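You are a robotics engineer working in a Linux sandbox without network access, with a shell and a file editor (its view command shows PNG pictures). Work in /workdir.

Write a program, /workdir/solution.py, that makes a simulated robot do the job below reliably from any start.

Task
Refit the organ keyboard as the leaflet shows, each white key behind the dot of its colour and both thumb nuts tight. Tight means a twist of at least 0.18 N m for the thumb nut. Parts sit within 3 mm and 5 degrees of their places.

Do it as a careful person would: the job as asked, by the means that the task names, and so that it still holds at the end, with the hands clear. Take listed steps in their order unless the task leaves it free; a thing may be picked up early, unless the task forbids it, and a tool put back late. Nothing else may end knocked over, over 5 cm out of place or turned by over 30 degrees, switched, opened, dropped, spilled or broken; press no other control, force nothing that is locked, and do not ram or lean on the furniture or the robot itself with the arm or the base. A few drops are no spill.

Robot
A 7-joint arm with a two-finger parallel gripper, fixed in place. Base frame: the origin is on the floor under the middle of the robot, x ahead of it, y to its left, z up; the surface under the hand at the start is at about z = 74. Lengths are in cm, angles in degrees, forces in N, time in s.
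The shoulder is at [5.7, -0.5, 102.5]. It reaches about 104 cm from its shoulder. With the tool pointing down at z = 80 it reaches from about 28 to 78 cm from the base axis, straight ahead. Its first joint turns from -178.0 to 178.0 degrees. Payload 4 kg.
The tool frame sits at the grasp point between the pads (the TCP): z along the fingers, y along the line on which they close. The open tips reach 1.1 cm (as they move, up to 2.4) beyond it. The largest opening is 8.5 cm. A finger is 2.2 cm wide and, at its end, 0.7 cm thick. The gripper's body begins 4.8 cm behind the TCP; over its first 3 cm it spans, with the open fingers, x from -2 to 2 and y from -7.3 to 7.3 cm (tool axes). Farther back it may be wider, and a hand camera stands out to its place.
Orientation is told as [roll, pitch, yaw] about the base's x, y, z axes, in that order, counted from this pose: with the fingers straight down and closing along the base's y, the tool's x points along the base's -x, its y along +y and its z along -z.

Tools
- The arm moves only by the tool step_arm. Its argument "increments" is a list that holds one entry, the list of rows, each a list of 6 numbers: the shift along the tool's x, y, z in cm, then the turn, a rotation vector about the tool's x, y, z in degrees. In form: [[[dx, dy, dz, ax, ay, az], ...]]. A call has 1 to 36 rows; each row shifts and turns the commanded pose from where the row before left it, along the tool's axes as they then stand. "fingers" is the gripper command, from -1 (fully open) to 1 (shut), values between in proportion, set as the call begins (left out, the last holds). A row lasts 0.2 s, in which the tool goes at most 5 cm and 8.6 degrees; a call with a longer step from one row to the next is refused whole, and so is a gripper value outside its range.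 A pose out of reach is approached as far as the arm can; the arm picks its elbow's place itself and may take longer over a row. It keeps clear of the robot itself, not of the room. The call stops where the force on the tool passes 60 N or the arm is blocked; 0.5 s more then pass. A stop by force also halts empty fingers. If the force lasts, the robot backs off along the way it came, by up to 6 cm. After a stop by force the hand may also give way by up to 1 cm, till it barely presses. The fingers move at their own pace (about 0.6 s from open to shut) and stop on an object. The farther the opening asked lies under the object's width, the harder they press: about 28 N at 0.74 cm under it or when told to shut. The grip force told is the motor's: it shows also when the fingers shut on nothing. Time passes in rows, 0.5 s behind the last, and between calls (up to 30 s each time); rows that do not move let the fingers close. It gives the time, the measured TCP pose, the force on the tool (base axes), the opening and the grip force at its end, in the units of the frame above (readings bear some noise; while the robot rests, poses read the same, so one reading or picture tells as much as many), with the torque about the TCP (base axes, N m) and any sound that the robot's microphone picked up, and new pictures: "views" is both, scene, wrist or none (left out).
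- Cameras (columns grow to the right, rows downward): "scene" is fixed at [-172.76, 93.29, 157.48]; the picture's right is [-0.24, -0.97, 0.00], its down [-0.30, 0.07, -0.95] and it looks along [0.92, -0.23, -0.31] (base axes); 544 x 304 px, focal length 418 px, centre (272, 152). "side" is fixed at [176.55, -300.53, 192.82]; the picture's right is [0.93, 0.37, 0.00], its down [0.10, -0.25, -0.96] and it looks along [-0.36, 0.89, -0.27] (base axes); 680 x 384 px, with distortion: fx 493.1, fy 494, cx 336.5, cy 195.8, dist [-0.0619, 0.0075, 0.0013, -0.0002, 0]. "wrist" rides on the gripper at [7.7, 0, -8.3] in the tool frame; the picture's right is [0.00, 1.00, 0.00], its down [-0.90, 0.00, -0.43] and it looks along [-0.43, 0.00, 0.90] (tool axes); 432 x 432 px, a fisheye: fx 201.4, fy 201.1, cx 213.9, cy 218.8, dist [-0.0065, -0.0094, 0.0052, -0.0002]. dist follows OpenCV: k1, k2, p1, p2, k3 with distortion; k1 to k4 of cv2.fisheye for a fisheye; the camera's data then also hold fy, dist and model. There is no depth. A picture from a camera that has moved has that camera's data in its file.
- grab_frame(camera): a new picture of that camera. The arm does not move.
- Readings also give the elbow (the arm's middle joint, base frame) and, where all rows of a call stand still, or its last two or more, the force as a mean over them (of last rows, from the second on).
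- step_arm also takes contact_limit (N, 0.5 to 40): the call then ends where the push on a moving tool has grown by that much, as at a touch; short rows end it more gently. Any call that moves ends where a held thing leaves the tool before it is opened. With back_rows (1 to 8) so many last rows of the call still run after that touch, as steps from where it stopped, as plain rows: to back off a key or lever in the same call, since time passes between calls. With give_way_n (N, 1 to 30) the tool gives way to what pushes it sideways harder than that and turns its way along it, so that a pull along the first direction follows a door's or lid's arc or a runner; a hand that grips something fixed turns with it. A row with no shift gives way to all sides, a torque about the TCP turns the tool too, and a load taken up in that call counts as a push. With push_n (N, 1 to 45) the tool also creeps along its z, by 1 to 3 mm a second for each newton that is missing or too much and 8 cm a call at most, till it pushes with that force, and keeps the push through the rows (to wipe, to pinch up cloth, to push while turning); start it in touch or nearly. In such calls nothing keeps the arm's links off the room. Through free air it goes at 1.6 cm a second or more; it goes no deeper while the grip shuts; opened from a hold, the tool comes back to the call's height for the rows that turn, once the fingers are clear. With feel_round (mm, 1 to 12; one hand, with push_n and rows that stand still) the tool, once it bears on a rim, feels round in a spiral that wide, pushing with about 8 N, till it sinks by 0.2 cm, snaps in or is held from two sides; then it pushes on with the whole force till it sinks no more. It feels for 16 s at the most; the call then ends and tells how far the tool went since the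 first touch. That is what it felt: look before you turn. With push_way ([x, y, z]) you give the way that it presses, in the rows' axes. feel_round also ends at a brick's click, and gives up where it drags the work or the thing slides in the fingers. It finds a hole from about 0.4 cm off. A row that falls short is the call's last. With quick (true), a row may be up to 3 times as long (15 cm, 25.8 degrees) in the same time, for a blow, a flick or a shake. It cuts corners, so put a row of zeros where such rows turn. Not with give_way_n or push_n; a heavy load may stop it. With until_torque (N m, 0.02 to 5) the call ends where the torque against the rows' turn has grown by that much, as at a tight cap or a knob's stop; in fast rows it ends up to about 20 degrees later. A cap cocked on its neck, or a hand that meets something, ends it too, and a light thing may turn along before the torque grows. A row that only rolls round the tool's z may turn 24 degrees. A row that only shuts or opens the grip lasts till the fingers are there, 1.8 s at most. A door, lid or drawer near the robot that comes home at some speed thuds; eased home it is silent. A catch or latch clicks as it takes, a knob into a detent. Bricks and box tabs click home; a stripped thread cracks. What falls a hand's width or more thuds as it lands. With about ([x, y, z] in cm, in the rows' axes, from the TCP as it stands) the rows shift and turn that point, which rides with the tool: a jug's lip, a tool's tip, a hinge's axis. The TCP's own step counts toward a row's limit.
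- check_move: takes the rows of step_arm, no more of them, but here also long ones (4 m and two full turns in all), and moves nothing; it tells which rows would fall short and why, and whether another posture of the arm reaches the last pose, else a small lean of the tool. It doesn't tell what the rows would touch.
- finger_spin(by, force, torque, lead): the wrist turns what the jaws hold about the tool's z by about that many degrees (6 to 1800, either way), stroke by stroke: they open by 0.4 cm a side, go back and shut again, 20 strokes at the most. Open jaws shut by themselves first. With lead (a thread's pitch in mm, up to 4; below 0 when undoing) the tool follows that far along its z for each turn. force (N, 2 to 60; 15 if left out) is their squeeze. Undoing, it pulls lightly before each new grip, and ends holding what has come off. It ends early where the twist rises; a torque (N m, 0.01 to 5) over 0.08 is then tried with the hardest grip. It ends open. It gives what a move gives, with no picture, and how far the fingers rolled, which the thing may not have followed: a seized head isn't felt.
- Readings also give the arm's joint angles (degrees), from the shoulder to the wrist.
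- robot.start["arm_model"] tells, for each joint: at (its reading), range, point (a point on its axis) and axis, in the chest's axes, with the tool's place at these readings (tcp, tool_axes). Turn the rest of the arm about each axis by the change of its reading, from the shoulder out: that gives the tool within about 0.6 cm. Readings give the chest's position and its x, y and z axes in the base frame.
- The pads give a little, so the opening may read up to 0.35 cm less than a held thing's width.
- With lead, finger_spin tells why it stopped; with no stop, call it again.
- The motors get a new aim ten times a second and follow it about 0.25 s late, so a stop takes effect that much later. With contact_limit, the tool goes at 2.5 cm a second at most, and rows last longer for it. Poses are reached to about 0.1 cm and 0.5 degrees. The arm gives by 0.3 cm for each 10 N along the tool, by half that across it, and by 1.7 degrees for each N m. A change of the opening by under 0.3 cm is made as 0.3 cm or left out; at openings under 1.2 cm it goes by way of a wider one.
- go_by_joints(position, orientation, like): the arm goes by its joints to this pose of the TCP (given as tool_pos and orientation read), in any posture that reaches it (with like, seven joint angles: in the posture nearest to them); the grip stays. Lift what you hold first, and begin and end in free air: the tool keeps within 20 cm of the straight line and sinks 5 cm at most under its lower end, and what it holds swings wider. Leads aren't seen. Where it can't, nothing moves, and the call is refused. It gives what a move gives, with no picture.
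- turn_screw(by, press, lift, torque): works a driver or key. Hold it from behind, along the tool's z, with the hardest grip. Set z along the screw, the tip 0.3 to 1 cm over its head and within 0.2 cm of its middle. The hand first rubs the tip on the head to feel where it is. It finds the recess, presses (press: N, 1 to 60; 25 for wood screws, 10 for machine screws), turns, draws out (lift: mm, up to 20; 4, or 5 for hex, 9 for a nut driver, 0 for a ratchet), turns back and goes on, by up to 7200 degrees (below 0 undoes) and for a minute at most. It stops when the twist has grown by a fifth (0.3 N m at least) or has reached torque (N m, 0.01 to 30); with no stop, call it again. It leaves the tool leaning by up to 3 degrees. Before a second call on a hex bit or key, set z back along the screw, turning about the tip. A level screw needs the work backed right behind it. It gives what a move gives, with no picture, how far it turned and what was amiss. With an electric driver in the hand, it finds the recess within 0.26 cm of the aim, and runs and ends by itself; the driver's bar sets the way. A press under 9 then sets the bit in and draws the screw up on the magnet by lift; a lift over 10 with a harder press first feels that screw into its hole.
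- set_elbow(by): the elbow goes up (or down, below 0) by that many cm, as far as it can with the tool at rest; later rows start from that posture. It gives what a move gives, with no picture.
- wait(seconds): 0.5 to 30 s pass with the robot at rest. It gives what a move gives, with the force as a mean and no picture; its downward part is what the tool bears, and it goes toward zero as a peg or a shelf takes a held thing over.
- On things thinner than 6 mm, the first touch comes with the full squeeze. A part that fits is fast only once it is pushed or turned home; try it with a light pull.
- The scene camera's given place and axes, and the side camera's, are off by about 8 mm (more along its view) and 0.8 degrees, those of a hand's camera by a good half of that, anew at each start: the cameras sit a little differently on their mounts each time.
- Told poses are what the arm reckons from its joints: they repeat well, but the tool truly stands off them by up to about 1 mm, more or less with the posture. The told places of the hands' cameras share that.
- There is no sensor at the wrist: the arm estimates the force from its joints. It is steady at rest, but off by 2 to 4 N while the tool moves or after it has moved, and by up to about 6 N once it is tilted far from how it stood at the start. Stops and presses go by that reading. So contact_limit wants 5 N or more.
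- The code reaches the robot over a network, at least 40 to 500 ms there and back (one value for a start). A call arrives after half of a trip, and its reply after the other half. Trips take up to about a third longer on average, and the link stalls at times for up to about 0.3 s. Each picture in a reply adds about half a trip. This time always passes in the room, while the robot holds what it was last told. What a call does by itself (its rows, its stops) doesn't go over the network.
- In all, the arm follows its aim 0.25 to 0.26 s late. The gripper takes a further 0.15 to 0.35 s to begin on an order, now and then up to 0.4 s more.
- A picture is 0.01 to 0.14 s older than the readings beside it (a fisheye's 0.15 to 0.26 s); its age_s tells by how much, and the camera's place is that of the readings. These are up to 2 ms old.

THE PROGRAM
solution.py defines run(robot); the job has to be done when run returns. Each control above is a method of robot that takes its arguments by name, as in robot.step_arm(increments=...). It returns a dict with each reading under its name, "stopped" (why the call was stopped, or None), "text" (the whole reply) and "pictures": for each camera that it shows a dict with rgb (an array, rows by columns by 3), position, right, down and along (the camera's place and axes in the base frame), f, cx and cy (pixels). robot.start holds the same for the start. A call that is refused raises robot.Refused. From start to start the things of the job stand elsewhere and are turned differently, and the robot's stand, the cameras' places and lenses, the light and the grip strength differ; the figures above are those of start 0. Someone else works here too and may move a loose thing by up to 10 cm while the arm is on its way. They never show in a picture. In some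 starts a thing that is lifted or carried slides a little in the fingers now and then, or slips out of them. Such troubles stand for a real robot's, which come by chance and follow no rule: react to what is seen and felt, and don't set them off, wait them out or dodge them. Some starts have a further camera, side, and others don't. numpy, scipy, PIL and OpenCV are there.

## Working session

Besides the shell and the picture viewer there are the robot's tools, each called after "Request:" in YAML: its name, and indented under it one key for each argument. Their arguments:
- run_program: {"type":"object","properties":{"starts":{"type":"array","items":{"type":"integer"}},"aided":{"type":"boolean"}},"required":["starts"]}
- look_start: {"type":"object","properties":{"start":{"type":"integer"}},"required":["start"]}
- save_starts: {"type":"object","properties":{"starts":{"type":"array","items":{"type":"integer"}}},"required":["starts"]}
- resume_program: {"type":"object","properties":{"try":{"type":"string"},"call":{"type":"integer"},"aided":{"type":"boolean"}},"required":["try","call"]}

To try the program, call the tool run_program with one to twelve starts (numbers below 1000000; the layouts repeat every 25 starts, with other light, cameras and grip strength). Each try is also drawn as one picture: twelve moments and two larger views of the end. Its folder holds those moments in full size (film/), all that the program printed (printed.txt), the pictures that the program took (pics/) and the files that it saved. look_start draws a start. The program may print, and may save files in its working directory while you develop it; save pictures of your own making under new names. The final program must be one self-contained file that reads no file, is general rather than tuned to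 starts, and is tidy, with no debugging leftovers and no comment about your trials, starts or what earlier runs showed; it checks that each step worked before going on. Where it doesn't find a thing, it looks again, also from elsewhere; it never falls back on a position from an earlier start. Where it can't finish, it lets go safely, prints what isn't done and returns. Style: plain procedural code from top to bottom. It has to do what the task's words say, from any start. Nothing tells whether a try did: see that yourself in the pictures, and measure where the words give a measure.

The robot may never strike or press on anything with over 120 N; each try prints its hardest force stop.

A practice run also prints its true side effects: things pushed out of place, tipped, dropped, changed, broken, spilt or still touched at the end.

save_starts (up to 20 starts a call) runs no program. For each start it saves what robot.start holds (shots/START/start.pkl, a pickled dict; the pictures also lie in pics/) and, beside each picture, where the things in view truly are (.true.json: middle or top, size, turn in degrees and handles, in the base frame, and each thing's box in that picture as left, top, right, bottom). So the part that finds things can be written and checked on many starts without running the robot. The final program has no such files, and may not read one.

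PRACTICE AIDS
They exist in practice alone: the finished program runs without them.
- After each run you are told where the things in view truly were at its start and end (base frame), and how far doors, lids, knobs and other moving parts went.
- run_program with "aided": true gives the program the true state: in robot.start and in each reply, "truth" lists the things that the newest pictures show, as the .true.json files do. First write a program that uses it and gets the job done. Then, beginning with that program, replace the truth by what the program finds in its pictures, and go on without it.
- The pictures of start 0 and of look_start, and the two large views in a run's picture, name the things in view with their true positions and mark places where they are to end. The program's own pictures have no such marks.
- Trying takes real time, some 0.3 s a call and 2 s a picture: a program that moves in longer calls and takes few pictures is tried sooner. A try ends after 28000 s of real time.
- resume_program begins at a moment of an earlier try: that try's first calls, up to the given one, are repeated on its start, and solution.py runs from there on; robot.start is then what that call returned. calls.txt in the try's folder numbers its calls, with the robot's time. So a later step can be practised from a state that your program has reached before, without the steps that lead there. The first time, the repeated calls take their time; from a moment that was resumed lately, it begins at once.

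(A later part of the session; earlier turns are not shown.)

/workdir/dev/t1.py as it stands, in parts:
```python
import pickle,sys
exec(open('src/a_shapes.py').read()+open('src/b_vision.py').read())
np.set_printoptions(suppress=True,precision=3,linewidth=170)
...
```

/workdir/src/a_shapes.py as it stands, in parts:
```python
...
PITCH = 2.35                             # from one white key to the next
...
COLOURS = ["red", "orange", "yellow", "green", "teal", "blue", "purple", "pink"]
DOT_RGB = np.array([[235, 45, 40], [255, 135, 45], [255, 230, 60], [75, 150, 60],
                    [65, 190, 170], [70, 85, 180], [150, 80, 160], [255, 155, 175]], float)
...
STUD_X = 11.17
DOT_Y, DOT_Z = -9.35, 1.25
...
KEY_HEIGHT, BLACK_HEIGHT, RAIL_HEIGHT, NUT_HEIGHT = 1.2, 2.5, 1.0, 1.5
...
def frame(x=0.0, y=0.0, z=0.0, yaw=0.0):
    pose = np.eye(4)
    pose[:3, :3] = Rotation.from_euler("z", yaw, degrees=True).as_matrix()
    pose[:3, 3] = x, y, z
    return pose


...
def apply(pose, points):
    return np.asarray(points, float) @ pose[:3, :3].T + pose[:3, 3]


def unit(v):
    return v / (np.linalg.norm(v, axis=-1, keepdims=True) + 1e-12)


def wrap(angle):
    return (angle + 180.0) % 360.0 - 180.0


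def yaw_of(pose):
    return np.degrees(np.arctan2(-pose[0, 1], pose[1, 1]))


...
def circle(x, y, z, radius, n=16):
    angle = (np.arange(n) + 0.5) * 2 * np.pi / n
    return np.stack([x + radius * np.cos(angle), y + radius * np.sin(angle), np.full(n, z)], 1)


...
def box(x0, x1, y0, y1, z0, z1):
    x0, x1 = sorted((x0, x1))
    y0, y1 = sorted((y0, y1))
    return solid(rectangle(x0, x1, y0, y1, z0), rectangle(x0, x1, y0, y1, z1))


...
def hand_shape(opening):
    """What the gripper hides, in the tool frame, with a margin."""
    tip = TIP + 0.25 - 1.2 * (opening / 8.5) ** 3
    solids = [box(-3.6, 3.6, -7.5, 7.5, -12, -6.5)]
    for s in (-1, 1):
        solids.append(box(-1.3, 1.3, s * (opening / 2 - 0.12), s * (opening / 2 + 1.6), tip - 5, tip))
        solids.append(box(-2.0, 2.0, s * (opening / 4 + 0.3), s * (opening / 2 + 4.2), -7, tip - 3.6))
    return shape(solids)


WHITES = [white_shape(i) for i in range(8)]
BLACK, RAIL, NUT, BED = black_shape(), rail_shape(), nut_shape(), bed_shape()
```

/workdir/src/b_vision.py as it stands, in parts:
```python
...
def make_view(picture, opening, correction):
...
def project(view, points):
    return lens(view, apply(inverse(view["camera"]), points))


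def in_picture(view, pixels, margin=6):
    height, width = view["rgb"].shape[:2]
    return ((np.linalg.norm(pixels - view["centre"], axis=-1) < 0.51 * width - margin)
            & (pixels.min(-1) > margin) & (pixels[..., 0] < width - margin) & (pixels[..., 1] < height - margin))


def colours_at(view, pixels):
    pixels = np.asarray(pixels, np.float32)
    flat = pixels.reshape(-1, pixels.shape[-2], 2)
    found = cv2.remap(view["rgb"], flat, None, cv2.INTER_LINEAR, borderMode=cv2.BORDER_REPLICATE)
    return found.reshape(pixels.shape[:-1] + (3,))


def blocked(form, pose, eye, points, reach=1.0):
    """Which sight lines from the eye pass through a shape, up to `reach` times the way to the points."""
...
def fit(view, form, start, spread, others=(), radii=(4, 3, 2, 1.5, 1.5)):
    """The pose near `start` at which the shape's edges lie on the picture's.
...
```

View /tmp/a.png

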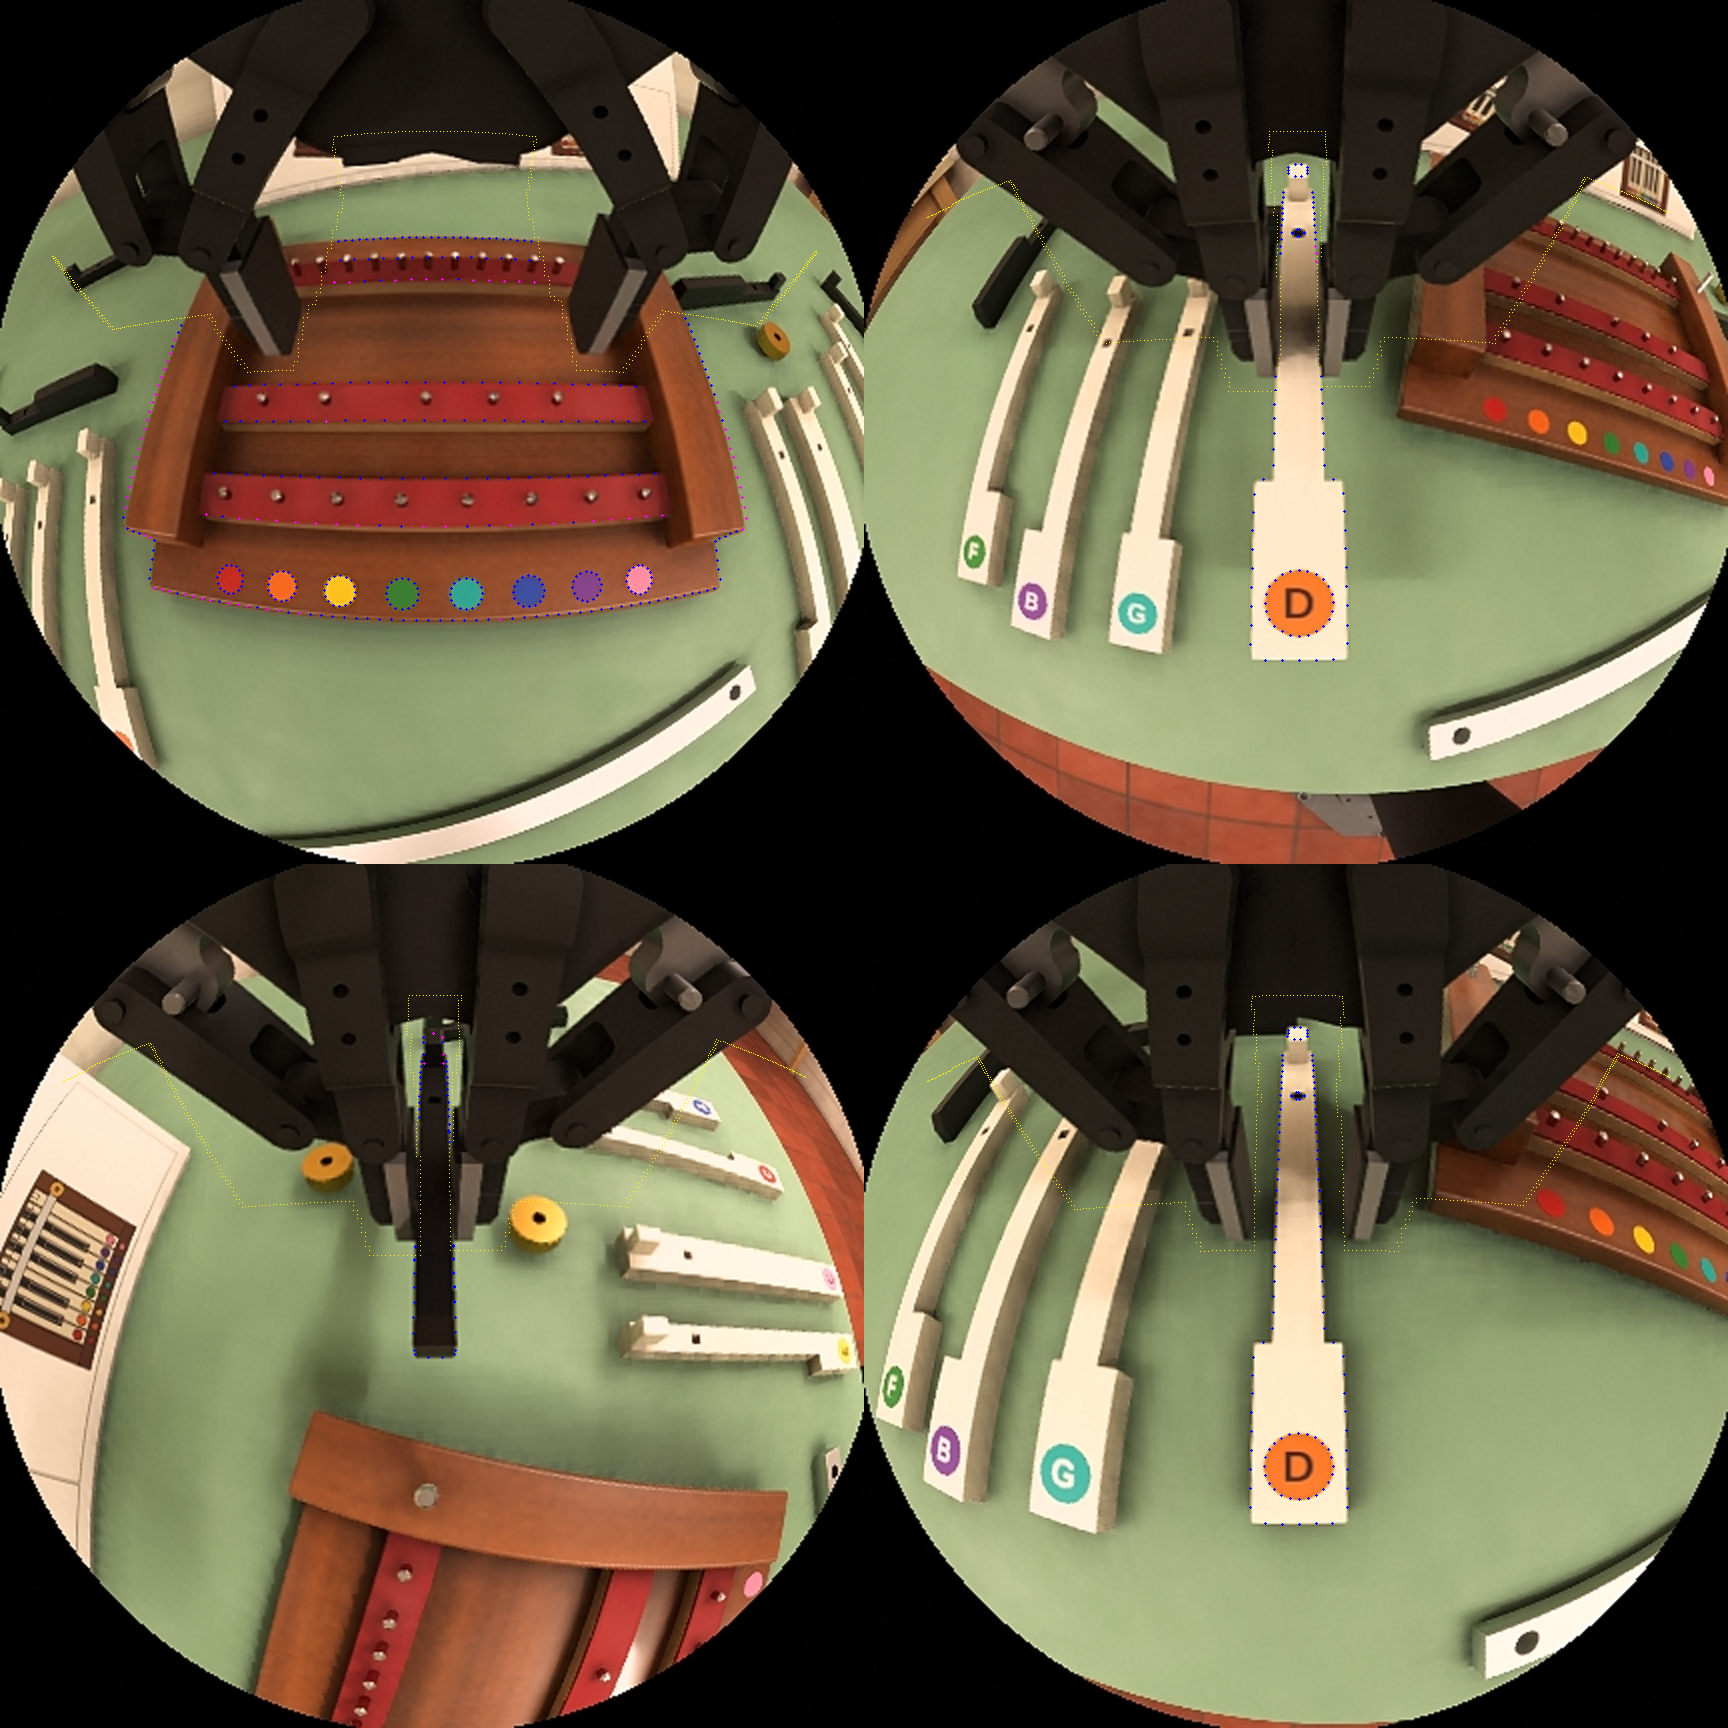

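```bash
cd /workdir; cat > src/c_detect.py <<'E'
# ---------------------------------------------------------------- finding things on the table

CELL = 0.25                                       # of the table maps
ON_TABLE = (1.0, 1.0, 0.1, 0.3, 0.3, 6.0)         # how well a thing's pose is known before it is fitted


def table_map(view, table_z):
    """The picture as a map seen from above: where it shows table, white, black, brass and wood."""
    eye = view["camera"][:3, 3]
    half = round(min(1.4 * (eye[2] - table_z), 50) / CELL)
    x, y = np.meshgrid(*[np.arange(-half, half + 1) * CELL] * 2)
    places = np.stack([eye[0] + x, eye[1] + y, np.full_like(x, table_z + KEY_HEIGHT)], -1)
    pixels = project(view, places)
    hidden = blocked(view["hand"], view["tool"], eye, places[::2, ::2])
    seen = in_picture(view, pixels, 3) & ~hidden.repeat(2, 0).repeat(2, 1)[:len(x), :len(x)]
    rgb = cv2.GaussianBlur(colours_at(view, pixels), (0, 0), 0.5) + 4
    red, green, blue = np.moveaxis(rgb, -1, 0)
    greenish = seen & (green > 1.03 * red) & (green > 1.1 * blue) & (green > 70)
    maps = {"corner": places[0, 0, :2], "seen": seen, "table": greenish}
    if greenish.sum() * CELL ** 2 < 100:
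        return maps
    table_red, table_green, table_blue = np.median(rgb[greenish], 0)
    tint = np.log(red / green) - np.log(table_red / table_green)
    maps["table"] = table = seen & (tint < 0.45 * np.log(table_green / table_red)) & (green > 0.42 * table_green)
    around = cv2.blur(np.float32(blue * table), (41, 41)) + 0.01 * table_blue
    around /= cv2.blur(np.float32(table), (41, 41)) + 0.01
    maps["white"] = seen & ~table & (blue > 0.95 * around) & (red < 1.6 * blue)
    maps["black"] = seen & (rgb.max(-1) < 0.5 * table_green) & (red < 1.5 * green)
    maps["brass"] = seen & (red > 1.05 * green) & (red < 1.9 * green) & (green > 1.6 * blue) & (red > 0.5 * table_green)
    maps["wood"] = seen & (red > 1.25 * green) & (red > 1.4 * blue)
    return maps


def patches(maps, name, width, length, margin, most):
    """Places and turns at which a patch of this colour and size lies surrounded by table."""
    if name not in maps:
        return []
    half = int(np.hypot(width / 2 + 2 * margin, length / 2 + 2 * margin) / CELL)
    x, y = np.meshgrid(*[np.arange(-half, half + 1) * CELL] * 2)
    own, table, seen = (np.float32(maps[k]) for k in (name, "table", "seen"))
    best, turn = np.zeros_like(own), np.zeros_like(own)

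    def mean(image, kernel):
        return cv2.filter2D(image, -1, np.float32(kernel / kernel.sum()), borderType=cv2.BORDER_CONSTANT)

    for yaw in [0] if width == length else range(0, 180, 4):
        c, s = np.cos(np.radians(yaw)), np.sin(np.radians(yaw))
        beyond = np.maximum(abs(c * x + s * y) - width / 2, abs(c * y - s * x) - length / 2)
        inner, ring = beyond <= 0, (beyond > margin) & (beyond <= 2 * margin)
        score = (mean(own, inner) / np.maximum(mean(seen, inner), 0.8)
                 * mean(table, ring) / np.maximum(mean(seen, ring), 0.8))
        turn[score > best] = yaw
        best = np.maximum(best, score)
    found = []
    rows, columns = np.indices(best.shape)
    while len(found) < most and best.max() > 0.4:
        row, column = np.unravel_index(best.argmax(), best.shape)
        c, s = np.cos(np.radians(turn[row, column])), np.sin(np.radians(turn[row, column]))
        x, y = (columns - column) * CELL, (rows - row) * CELL
        best[(abs(c * x + s * y) < width / 2 + 1.2) & (abs(c * y - s * x) < 0.6 * length + 1)] = 0
        found.append((*(maps["corner"] + [column * CELL, row * CELL]), float(turn[row, column])))
    return found


def hue_misses(colours, white):
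    """How unlike each of the eight dot colours a colour is."""
    own = np.log((np.asarray(colours) + 25) / (np.asarray(white) + 25))
    known = np.log((DOT_RGB + 25) / 280)
    own, known = own - own.mean(-1, keepdims=True), known - known.mean(-1, keepdims=True)
    size = np.log((np.linalg.norm(own, axis=-1, keepdims=True) + 0.05) / (np.linalg.norm(known, axis=-1) + 0.05))
    return np.linalg.norm(unit(own)[..., None, :] - unit(known), axis=-1) + 0.25 * abs(size)


def dot_misses(view, pose):
    """The same for the dot on a white key; all large if there is no dot."""
    ring = apply(pose, circle(0, -7.55, KEY_HEIGHT, 0.6))
    if not in_picture(view, project(view, ring), 3).all():
        return np.full(8, 9.0)
    dot = np.median(colours_at(view, project(view, ring)), 0)
    white = np.median(colours_at(view, project(view, apply(pose, circle(0, -5.6, KEY_HEIGHT, 0.4)))), 0)
    return hue_misses(dot, white) + 9.0 * (np.ptp(dot / white) < 0.15)


def dots_match(view, pose):
    """The number of the bed's dots that show their colour where this pose puts them."""
    pixels = project(view, apply(pose, [[(i - 3.5) * PITCH, DOT_Y, DOT_Z] for i in range(8)]))
    misses = hue_misses(colours_at(view, pixels), [255, 245, 230])
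    return int((in_picture(view, pixels) & (np.diag(misses) < 0.45))[2:].sum())


def settle(view, form, start, others=()):
    """Fit a thing that lies on the table, from a rough pose."""
    pose, _ = fit(view, form, start, ON_TABLE, others, (7, 5, 3))
    return fit(view, form, frame(*pose[:2, 3], start[2, 3], yaw_of(pose)), ON_TABLE, others, (3, 2, 1.5))


def white_at(view, start):
    """Which white key lies at about this pose: (its number, pose, share of edges found), or None."""
    pose, share = settle(view, WHITES[1], start)
    misses = dot_misses(view, pose)
    best = None
    for i in np.argsort(misses)[:3]:
        if misses[i] < 0.9:
            place, share = settle(view, WHITES[i], pose)
            miss = dot_misses(view, place)[i]
            if miss < 0.6 and share > 0.6 and (best is None or share - miss > best[0]):
                best = share - miss, int(i), place, share
    return best and best[1:]


def things_in(view, table_z, wanted):
    """The things that lie upright on the table in a view, as (name, pose, merit)."""
    maps, found = table_map(view, table_z), []

    def both_ways(x, y, yaw):
        return [frame(x, y, table_z, yaw + turn) for turn in (0, 180)]

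    if "bed" in wanted:
        for patch in patches(maps, "wood", 25.2, 20.7, 1.5, 2):
            for start in both_ways(*patch):
                pose, share = settle(view, BED, settle(view, BED, start)[0])
                if dots_match(view, pose) >= 4 and share > 0.45:
                    found.append(("bed", pose, share))
    if wanted & set(COLOURS):
        for patch in patches(maps, "white", 1.2, 17.9, 0.8, 12):
            for key in filter(None, [white_at(view, start) for start in both_ways(*patch)]):
                found.append((COLOURS[key[0]], key[1], key[2]))
    if "rail" in wanted:
        for patch in patches(maps, "white", 1.4, 24.8, 0.6, 4):
            pose, share = settle(view, RAIL, both_ways(*patch)[0])
            if share > 0.7 and rail_holes(view, pose):
                found.append(("rail", pose, share))
    if "black" in wanted:
        for patch in patches(maps, "black", 1.1, 13.2, 1.2, 7):
            pose, share = max((settle(view, BLACK, start) for start in both_ways(*patch)), key=lambda f: f[1])
            if share > 0.75:
                found.append(("black", pose, share))
    if "nut" in wanted:
        for patch in patches(maps, "brass", 2.0, 2.0, 1.0, 4):
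            pose, share = settle(view, NUT, both_ways(*patch)[0])
            if share > 0.55:
                found.append(("nut", pose, share))
    eye = view["camera"][:3, 3]
    return [(name, pose, share - 0.006 * np.linalg.norm(pose[:3, 3] - eye)) for name, pose, share in found if name in wanted]


def rail_holes(view, pose):
    """Whether the rail's holes, as far as they are in view, are darker than the bar beside them."""
    results = []
    for side in (-1, 1):
        points = apply(pose, [[0, side * STUD_X, RAIL_HEIGHT], [0, side * (STUD_X - 1.2), RAIL_HEIGHT]])
        pixels = project(view, points)
        if in_picture(view, pixels).all() and not blocked(view["hand"], view["tool"], view["camera"][:3, 3], points).any():
            hole, bar = colours_at(view, pixels).sum(1)
            results.append(hole < 0.85 * bar)
    return bool(results) and all(results)

E
python3 - <<'E'
import re
s=open('/workdir/src/a_shapes.py').read()
s=s.replace("solids = [box(-3.6, 3.6, -7.5, 7.5, -12, -6.5)]","solids = [box(-3.6, 3.6, -7.5, 7.5, -12, -6.1)]")
s=s.replace("s * (opening / 4 + 0.3), s * (opening / 2 + 4.2), -7, tip - 3.6))","s * (opening / 3 + 0.2), s * (opening / 2 + 4.2), -7, tip - 3.8))")
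open('/workdir/src/a_shapes.py','w').write(s)
s=open('/workdir/dev/t1.py').read()
s=s.replace("exec(open('src/a_shapes.py').read()+open('src/b_vision.py').read())","import glob\nexec(compile(''.join(open(f).read() for f in sorted(glob.glob('/workdir/src/[a-z]_*.py'))),'SRC','exec'))")
open('/workdir/dev/t1.py','w').write(s)
E
cat > dev/t2.py <<'E'
import sys;sys.path.insert(0,'dev')
from t1 import *
import json,time
ALL=set(COLOURS)|{'bed','rail','black','nut'}
def truth(s):
    T={}
    for f in glob.glob(f'shots/{s}/pics/*.true.json'):
        for t in json.load(open(f))['things']: T[(t['name'],tuple(t['centre']))]=t
    out=[]
    for t in T.values():
        n=t['name'];n={'key bed':'bed','key rail':'rail','black key':'black','thumb nut':'nut'}.get(n,n.split()[0])
        out.append((n,frame(*t['centre'][:2],74,t['yaw']+(90 if n=='rail' else 0))))
    return out
FORM=dict(bed=BED,rail=RAIL,black=BLACK,nut=NUT,**dict(zip(COLOURS,WHITES)))
def score(v,found,tr):
    msg=[];used=set()
    for n,p,m in found:
        c=[(np.linalg.norm(p[:2,3]-q[:2,3]),i,q) for i,(k,q) in enumerate(tr) if k==n];d,i,q=min(c,key=lambda c:c[0])
        dy=wrap(yaw_of(p)-yaw_of(q));dy=0 if n=='nut' else wrap(2*dy)/2 if n=='rail' else dy
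        if d<1 and abs(dy)<4: used.add(i)
        else: msg.append(f'BAD {n} d={d:.1f} dy={dy:.0f} m={m:.2f}')
    for i,(n,q) in enumerate(tr):
        P=apply(q,FORM[n]['edges'][:,:3]);vis=(in_picture(v,project(v,P))&~blocked(v['hand'],v['tool'],v['camera'][:3,3],P)).mean()
        dist=np.linalg.norm(q[:2,3]-v['camera'][:2,3])
        if i not in used and vis>.9 and dist<1.05*(v['camera'][2,3]-74): msg.append(f'MISS {n} dist={dist:.0f} share={settle(v,FORM[n],q)[1]:.2f}')
    return len(used),msg
if __name__=='__main__':
  for s in eval(sys.argv[1]):
    d=pickle.load(open(f'shots/{s}/start.pkl','rb'));v=make_view(d['pictures']['wrist'],8.5,np.eye(4))
    t=time.time();found=things_in(v,74,ALL)
    print(s,'%.1fs'%(time.time()-t),*score(v,found,truth(s)))
E
python3 dev/t2.py "list(range(27))+[50]"
```

```text
0 7.3s 7 ['BAD rail d=31.6 dy=-85 m=0.42', 'BAD black d=0.0 dy=179 m=0.66', 'MISS black dist=36 share=0.99']
1 6.2s 12 ['BAD nut d=7.5 dy=0 m=0.52']
2 7.9s 7 ['BAD yellow d=1.1 dy=-0 m=0.49', 'BAD black d=1.2 dy=-1 m=0.64', 'BAD black d=1.2 dy=-0 m=0.69', 'BAD black d=1.4 dy=0 m=0.37', 'BAD nut d=1.5 dy=0 m=0.47', 'MISS yellow dist=42 share=0.84', 'MISS black dist=29 share=0.99', 'MISS black dist=35 share=0.96']
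3 5.8s 7 []
4 5.9s 7 ['BAD black d=1.2 dy=0 m=0.70', 'MISS black dist=29 share=0.96']
5 7.8s 5 ['BAD blue d=1.0 dy=0 m=0.63', 'BAD rail d=29.6 dy=-75 m=0.45', 'BAD nut d=1.4 dy=0 m=0.52', 'MISS bed dist=36 share=0.46', 'MISS blue dist=26 share=0.91', 'MISS black dist=35 share=0.74', 'MISS nut dist=38 share=0.80']
6 7.6s 9 []
7 7.8s 8 []
8 7.5s 6 ['MISS green dist=27 share=0.97', 'MISS teal dist=14 share=0.98']
9 7.9s 8 ['MISS green dist=14 share=0.93']
10 7.6s 2 ['BAD bed d=1.0 dy=-0 m=0.65', 'BAD purple d=1.0 dy=1 m=0.70', 'BAD green d=1.0 dy=-0 m=0.69', 'BAD yellow d=1.3 dy=0 m=0.46', 'BAD teal d=1.0 dy=-0 m=0.71', 'BAD black d=1.1 dy=-0 m=0.66', 'BAD black d=1.2 dy=1 m=0.63', 'BAD black d=1.5 dy=1 m=0.55', 'BAD black d=1.1 dy=-1 m=0.69', 'BAD nut d=1.4 dy=0 m=0.57', 'MISS bed dist=24 share=0.38', 'MISS yellow dist=31 share=0.77', 'MISS green dist=26 share=0.99', 'MISS teal dist=19 share=0.99', 'MISS purple dist=22 share=0.99', 'MISS black dist=30 share=1.00', 'MISS black dist=34 share=0.99', 'MISS black dist=41 share=0.99', 'MISS black dist=44 share=0.92', 'MISS nut dist=43 share=0.89']
11 5.5s 8 []
12 6.1s 5 ['BAD black d=1.0 dy=1 m=0.70', 'MISS bed dist=31 share=0.89', 'MISS green dist=17 share=0.95', 'MISS black dist=30 share=0.97']
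13 7.4s 4 ['MISS bed dist=34 share=0.84', 'MISS green dist=28 share=0.97', 'MISS teal dist=14 share=0.95', 'MISS purple dist=19 share=0.93']
14 7.7s 10 ['BAD nut d=10.0 dy=0 m=0.69', 'MISS blue dist=27 share=0.94']
15 7.6s 9 ['BAD nut d=6.6 dy=0 m=0.70']
16 8.1s 7 ['BAD orange d=1.2 dy=-1 m=0.60', 'BAD nut d=6.6 dy=0 m=0.67']
17 7.7s 8 ['BAD nut d=11.0 dy=0 m=0.54', 'MISS pink dist=12 share=0.78']
18 7.2s 4 ['BAD rail d=1.0 dy=-0 m=0.63', 'BAD black d=0.6 dy=-180 m=0.72', 'MISS green dist=17 share=0.93', 'MISS teal dist=16 share=0.91', 'MISS black dist=30 share=0.99']
19 8.1s 1 ['BAD bed d=1.1 dy=0 m=0.59', 'BAD purple d=1.1 dy=0 m=0.70', 'BAD orange d=1.1 dy=0 m=0.64', 'BAD yellow d=1.2 dy=0 m=0.53', 'BAD teal d=1.1 dy=-1 m=0.69', 'BAD green d=1.2 dy=-1 m=0.62', 'BAD rail d=1.0 dy=0 m=0.78', 'BAD black d=1.2 dy=-0 m=0.67', 'BAD black d=1.3 dy=-0 m=0.58', 'BAD black d=1.3 dy=-0 m=0.58', 'BAD nut d=10.0 dy=0 m=0.48', 'BAD nut d=1.2 dy=0 m=0.51', 'MISS orange dist=24 share=0.90', 'MISS yellow dist=26 share=0.80', 'MISS green dist=32 share=0.91', 'MISS teal dist=20 share=0.96', 'MISS purple dist=24 share=0.98', 'MISS pink dist=29 share=0.75', 'MISS black dist=34 share=0.97', 'MISS rail dist=7 share=1.00']
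20 8.2s 12 ['BAD nut d=11.2 dy=0 m=0.63', 'MISS green dist=22 share=0.98', 'MISS pink dist=35 share=0.98']
21 6.1s 11 ['BAD black d=0.4 dy=179 m=0.63', 'BAD nut d=5.4 dy=0 m=0.76']
22 7.6s 13 ['BAD nut d=6.8 dy=0 m=0.54', 'MISS purple dist=21 share=0.99', 'MISS pink dist=33 share=0.85', 'MISS black dist=42 share=0.71']
23 7.7s 9 ['BAD black d=1.2 dy=1 m=0.36', 'BAD nut d=1.3 dy=0 m=0.45', 'MISS nut dist=44 share=0.86']
24 7.9s 1 ['BAD yellow d=1.9 dy=-0 m=0.46', 'BAD teal d=7.9 dy=-9 m=0.27', 'BAD blue d=1.6 dy=-0 m=0.46', 'BAD black d=2.0 dy=-0 m=0.63', 'BAD nut d=3.0 dy=0 m=0.58', 'BAD nut d=5.7 dy=0 m=0.49', 'MISS yellow dist=33 share=0.77', 'MISS pink dist=31 share=0.79', 'MISS rail dist=17 share=0.89']
25 7.9s 12 ['BAD nut d=11.6 dy=0 m=0.51', 'MISS purple dist=33 share=0.96']
26 7.6s 7 ['MISS bed dist=38 share=0.89']
50 7.4s 11 []
```

```bash
cd /workdir && ls -la . src dev runs && cat src/a_shapes.py
```

```text
.:
total 44
drwxr-xr-x  8 agent agent 4096 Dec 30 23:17 .
drwxr-xr-x 22 root  root  4096 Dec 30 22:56 ..
drwxr-xr-x  2 agent agent 4096 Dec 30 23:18 dev
-rw-r--r--  1 agent agent  879 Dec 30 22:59 dump.py
drwxr-xr-x  2 agent agent 4096 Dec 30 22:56 pics
drwxr-xr-x  7 agent agent 4096 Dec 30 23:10 runs
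drwxr-xr-x 30 agent agent 4096 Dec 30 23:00 shots
-rw-r--r--  1 agent agent 3038 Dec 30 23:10 solution.py
drwxr-xr-x  2 agent agent 4096 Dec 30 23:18 src
drwxr-xr-x  3 agent agent 4096 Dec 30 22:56 start0

dev:
total 72
drwxr-xr-x 2 agent agent 4096 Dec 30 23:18 .
drwxr-xr-x 8 agent agent 4096 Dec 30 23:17 ..
-rw-r--r-- 1 agent agent 3906 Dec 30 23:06 bedfit.py
-rw-r--r-- 1 agent agent  871 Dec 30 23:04 cal1.py
-rw-r--r-- 1 agent agent  741 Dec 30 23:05 cal2.py
-rw-r--r-- 1 agent agent 2587 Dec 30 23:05 cal3.py
-rw-r--r-- 1 agent agent 1650 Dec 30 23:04 geo.py
-rw-r--r-- 1 agent agent  810 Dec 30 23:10 hy.py
-rw-r--r-- 1 agent agent  698 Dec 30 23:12 keyview.py
-rw-r--r-- 1 agent agent 1323 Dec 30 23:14 keyview2.py
-rw-r--r-- 1 agent agent  755 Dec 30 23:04 mont.py
-rw-r--r-- 1 agent agent 1174 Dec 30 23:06 ov.py
-rw-r--r-- 1 agent agent 2256 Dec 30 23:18 t1.py
-rw-r--r-- 1 agent agent 1655 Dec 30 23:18 t2.py
-rw-r--r-- 1 agent agent 1523 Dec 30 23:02 x1.py
-rw-r--r-- 1 agent agent 1961 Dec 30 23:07 x2.py
-rw-r--r-- 1 agent agent 1188 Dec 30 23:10 x3.py
-rw-r--r-- 1 agent agent 1850 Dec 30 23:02 xbase.py

runs:
total 28
drwxr-xr-x 7 agent agent 4096 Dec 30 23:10 .
drwxr-xr-x 8 agent agent 4096 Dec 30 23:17 ..
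drwxr-xr-x 3 agent agent 4096 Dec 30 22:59 002_start1
drwxr-xr-x 4 agent agent 4096 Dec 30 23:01 004_start0
drwxr-xr-x 4 agent agent 4096 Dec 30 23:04 005_start20
drwxr-xr-x 4 agent agent 4096 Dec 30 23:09 006_start20
drwxr-xr-x 4 agent agent 4096 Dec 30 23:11 007_start20

src:
total 40
drwxr-xr-x 2 agent agent 4096 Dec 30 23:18 .
drwxr-xr-x 8 agent agent 4096 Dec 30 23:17 ..
-rw-r--r-- 1 agent agent 8742 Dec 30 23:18 a_shapes.py
-rw-r--r-- 1 agent agent 6589 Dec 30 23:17 b_vision.py
-rw-r--r-- 1 agent agent 8198 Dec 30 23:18 c_detect.py
"""Refit the organ keyboard: white keys from left to right, black keys, rail, thumb nuts.

Every pose is found by fitting a part's drawn edges to the hand camera's picture.
Lengths are in cm. Poses are 4 x 4 matrices. A part's own frame lies in the middle
of its underside, with y along it (towards a key's tail) and z up.
"""
import cv2
import numpy as np
from scipy.optimize import least_squares
from scipy.spatial.transform import Rotation

# ---------------------------------------------------------------- dimensions

TABLE_Z = 74.0                           # nominal; measured again by touch
TIP = 2.4                                # fingertips beyond the TCP, jaws nearly shut
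ARM_AXIS = np.array([6.0, 0.0])          # the first joint's axis
TOOL_DOWN = np.diag([-1.0, 1.0, -1.0])

PITCH = 2.35                             # from one white key to the next
SLOTS = ([-9.4 + 1.41 * (i + 0.5) for i in range(5)]
         + [-2.35 + 9.4 / 7 * (i + 0.5) for i in range(7)] + [3.5 * PITCH])   # x of the rear pins
WHITE_SLOTS = [0, 2, 4, 5, 7, 9, 11, 12]
BLACK_SLOTS = [1, 3, 6, 8, 10]
SHANKS = [1.31] * 3 + [1.243] * 4 + [2.25]
COLOURS = ["red", "orange", "yellow", "green", "teal", "blue", "purple", "pink"]
DOT_RGB = np.array([[235, 45, 40], [255, 135, 45], [255, 230, 60], [75, 150, 60],
                    [65, 190, 170], [70, 85, 180], [150, 80, 160], [255, 155, 175]], float)
PIN_Y = 6.15                             # the row of rear pins and studs
STUD_X = 11.17
DOT_Y, DOT_Z = -9.35, 1.25
FELT_Z, CHEEK_Z, STUD_Z = 2.3, 3.6, 6.0
KEY_HEIGHT, BLACK_HEIGHT, RAIL_HEIGHT, NUT_HEIGHT = 1.2, 2.5, 1.0, 1.5
WHITE_HOLE_Y, BLACK_HOLE_Y = 5.35, 3.0

# ---------------------------------------------------------------- poses


def frame(x=0.0, y=0.0, z=0.0, yaw=0.0):
    pose = np.eye(4)
    pose[:3, :3] = Rotation.from_euler("z", yaw, degrees=True).as_matrix()
    pose[:3, 3] = x, y, z
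    return pose


def twist(six):
    """The pose made of a shift (cm) and a rotation vector (degrees)."""
    pose = np.eye(4)
    pose[:3, :3] = Rotation.from_rotvec(np.asarray(six[3:6], float), degrees=True).as_matrix()
    pose[:3, 3] = six[:3]
    return pose


def untwist(pose):
    return np.r_[pose[:3, 3], Rotation.from_matrix(pose[:3, :3]).as_rotvec(degrees=True)]


def inverse(pose):
    back = np.eye(4)
    back[:3, :3] = pose[:3, :3].T
    back[:3, 3] = -pose[:3, :3].T @ pose[:3, 3]
    return back


def apply(pose, points):
    return np.asarray(points, float) @ pose[:3, :3].T + pose[:3, 3]


def unit(v):
    return v / (np.linalg.norm(v, axis=-1, keepdims=True) + 1e-12)


def wrap(angle):
    return (angle + 180.0) % 360.0 - 180.0


def yaw_of(pose):
    return np.degrees(np.arctan2(-pose[0, 1], pose[1, 1]))


def raised(pose, dz):
    return frame(z=dz) @ pose


# ---------------------------------------------------------------- shapes
# A shape is a list of convex solids, which hide what lies behind them, and a
# table of edge points: place, direction, outward normal, the normals of the two
# faces that meet there, and the sign of the colour step from outside to inside.

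LIGHTER, DARKER, ANY_STEP = (1, 1, 1), (-1, -1, -1), (0, 0, 0)
REDDER, LESS_GREEN = (1, -1, -0.3), (1, -0.8, 0.6)


def rectangle(x0, x1, y0, y1, z):
    return np.array([[x0, y0, z], [x1, y0, z], [x1, y1, z], [x0, y1, z]], float)


def circle(x, y, z, radius, n=16):
    angle = (np.arange(n) + 0.5) * 2 * np.pi / n
    return np.stack([x + radius * np.cos(angle), y + radius * np.sin(angle), np.full(n, z)], 1)


def solid(bottom, top):
    """A convex solid between two counter-clockwise polygons; its planes are sides, bottom, top."""
    normals = unit(np.cross(np.roll(bottom, -1, 0) - bottom, top - bottom))
    normals = np.vstack([normals, [0, 0, -1], [0, 0, 1]])
    offsets = (normals * np.vstack([bottom, bottom[0], top[0]])).sum(1)
    return {"bottom": bottom, "top": top, "normals": normals, "offsets": offsets}


def box(x0, x1, y0, y1, z0, z1):
    x0, x1 = sorted((x0, x1))
    y0, y1 = sorted((y0, y1))
    return solid(rectangle(x0, x1, y0, y1, z0), rectangle(x0, x1, y0, y1, z1))


def edge(a, b, outward, face_a, face_b, step, weight, gap=0.45):
    length = np.linalg.norm(b - a)
    inset = min(0.15, length / 3)
    n = max(1, int(length / gap))
    along = inset + (np.arange(n) + 0.5) / n * (length - 2 * inset)
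    rest = np.r_[unit(b - a), outward, face_a, face_b, step, weight]
    return np.hstack([a + along[:, None] * unit(b - a), np.tile(rest, (n, 1))])


def marks(polygon, step, weight=1.0, sides=None, gap=0.45):
    """The rim of a level patch, which shows whenever the patch is seen from above."""
    rows = []
    for i in range(len(polygon)) if sides is None else sides:
        a, b = polygon[i], polygon[(i + 1) % len(polygon)]
        rows.append(edge(a, b, unit(np.cross(b - a, [0, 0, 1])), [0, 0, 1], [0, 0, 0], step, weight, gap))
    return np.vstack(rows)


def disc(x, y, z, radius, step, weight=1.0, n=16):
    return marks(circle(x, y, z, radius / np.cos(np.pi / n), n), step, weight, gap=9)


def outline(solids, step, weight=1.0):
    """The edges of solids, which show where they stand against the background."""
    rows = []
    for s in solids:
        n, faces = len(s["top"]), s["normals"]
        for i in range(n):
            j = (i + 1) % n
            for a, b, other in ((s["bottom"][i], s["bottom"][j], faces[n]), (s["top"][i], s["top"][j], faces[n + 1]),
                                (s["bottom"][j], s["top"][j], faces[j])):
                rows.append(edge(a, b, unit(faces[i] + other), faces[i], other, step, weight))
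    return np.vstack(rows)


def shape(solids, *edges):
    return {"solids": solids, "edges": np.vstack(edges) if edges else np.zeros((0, 19))}


def shank_x(i):
    """How far white key i's shank lies to the right of its head."""
    return SLOTS[WHITE_SLOTS[i]] - (i - 3.5) * PITCH


def white_shape(i):
    x, head = shank_x(i), PITCH / 2 - 0.05
    left, right = x - SHANKS[i] / 2, x + SHANKS[i] / 2
    corners = [(-head, -8.95), (head, -8.95), (head, -4.45), (right, -4.45), (right, 8.95),
               (left, 8.95), (left, -4.45), (-head, -4.45)]
    top = np.array([[cx, cy, KEY_HEIGHT] for cx, cy in corners])
    sides = [k for k in range(8) if np.linalg.norm(top[k] - top[(k + 1) % 8]) > 0.25]
    solids = [box(-head, head, -8.95, -4.45, 0, KEY_HEIGHT), box(left, right, -4.45, 8.95, 0, KEY_HEIGHT),
              box(x - 0.4, x + 0.4, 7.75, 8.95, KEY_HEIGHT, 2.5)]
    hole = rectangle(x - 0.24, x + 0.24, WHITE_HOLE_Y - 0.24, WHITE_HOLE_Y + 0.24, KEY_HEIGHT)
    return shape(solids, marks(top, LIGHTER, sides=sides), marks(solids[2]["top"], LIGHTER, gap=0.3),
                 marks(hole, DARKER, 1.5, gap=0.2), disc(0, -7.55, KEY_HEIGHT + 0.03, 0.8, DARKER, 1.3, 24))


def black_shape():
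    solids = [box(-0.56, 0.56, -6.6, 6.6, 0, KEY_HEIGHT),
              solid(rectangle(-0.56, 0.56, -6.6, 0.45, KEY_HEIGHT), rectangle(-0.45, 0.45, -6.2, 0.45, BLACK_HEIGHT)),
              box(-0.4, 0.4, 5.4, 6.6, KEY_HEIGHT, 2.5)]
    return shape(solids, outline(solids, DARKER))


def rail_shape():
    bar = box(-0.8, 0.8, -12.4, 12.4, 0, RAIL_HEIGHT)
    holes = [disc(0, y, RAIL_HEIGHT, 0.35, DARKER, 1.5, 12) for y in (-STUD_X, STUD_X)]
    return shape([bar], marks(bar["top"], LESS_GREEN), *holes)


def nut_shape():
    body = solid(circle(0, 0, 0, 1.3), circle(0, 0, NUT_HEIGHT, 1.3))
    return shape([body], disc(0, 0, NUT_HEIGHT, 1.3, (1, 0, -1), 1.0, 32), disc(0, 0, NUT_HEIGHT, 0.33, DARKER, 1.0, 12))


def bed_shape():
    base = box(-12.6, 12.6, -10.35, 10.35, 0, 1.2)
    cheeks = [box(s * 9.65, s * 12.6, -8.15, 10.35, 1.2, CHEEK_Z) for s in (-1, 1)]
    felts = [box(-9.65, 9.65, y - 0.9, y + 0.9, 1.2, FELT_Z) for y in (-6.05, -1.85, PIN_Y)]
    studs = [solid(circle(s * STUD_X, PIN_Y, CHEEK_Z, 0.3, 8), circle(s * STUD_X, PIN_Y, STUD_Z, 0.3, 8)) for s in (-1, 1)]
    dots = [disc((i - 3.5) * PITCH, DOT_Y, DOT_Z, 0.6, ANY_STEP, 1.5) for i in range(8)]
    return shape([base] + cheeks + felts + studs, outline([base] + cheeks, (1, -1, 0), 0.5),
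                 *[marks(f["top"], REDDER, 0.7, sides=(0, 2), gap=0.8) for f in felts], *dots)


def hand_shape(opening):
    """What the gripper hides, in the tool frame, with a margin."""
    tip = TIP + 0.25 - 1.2 * (opening / 8.5) ** 3
    solids = [box(-3.6, 3.6, -7.5, 7.5, -12, -6.1)]
    for s in (-1, 1):
        solids.append(box(-1.3, 1.3, s * (opening / 2 - 0.12), s * (opening / 2 + 1.6), tip - 5, tip))
        solids.append(box(-2.0, 2.0, s * (opening / 3 + 0.2), s * (opening / 2 + 4.2), -7, tip - 3.8))
    return shape(solids)


WHITES = [white_shape(i) for i in range(8)]
BLACK, RAIL, NUT, BED = black_shape(), rail_shape(), nut_shape(), bed_shape()
```

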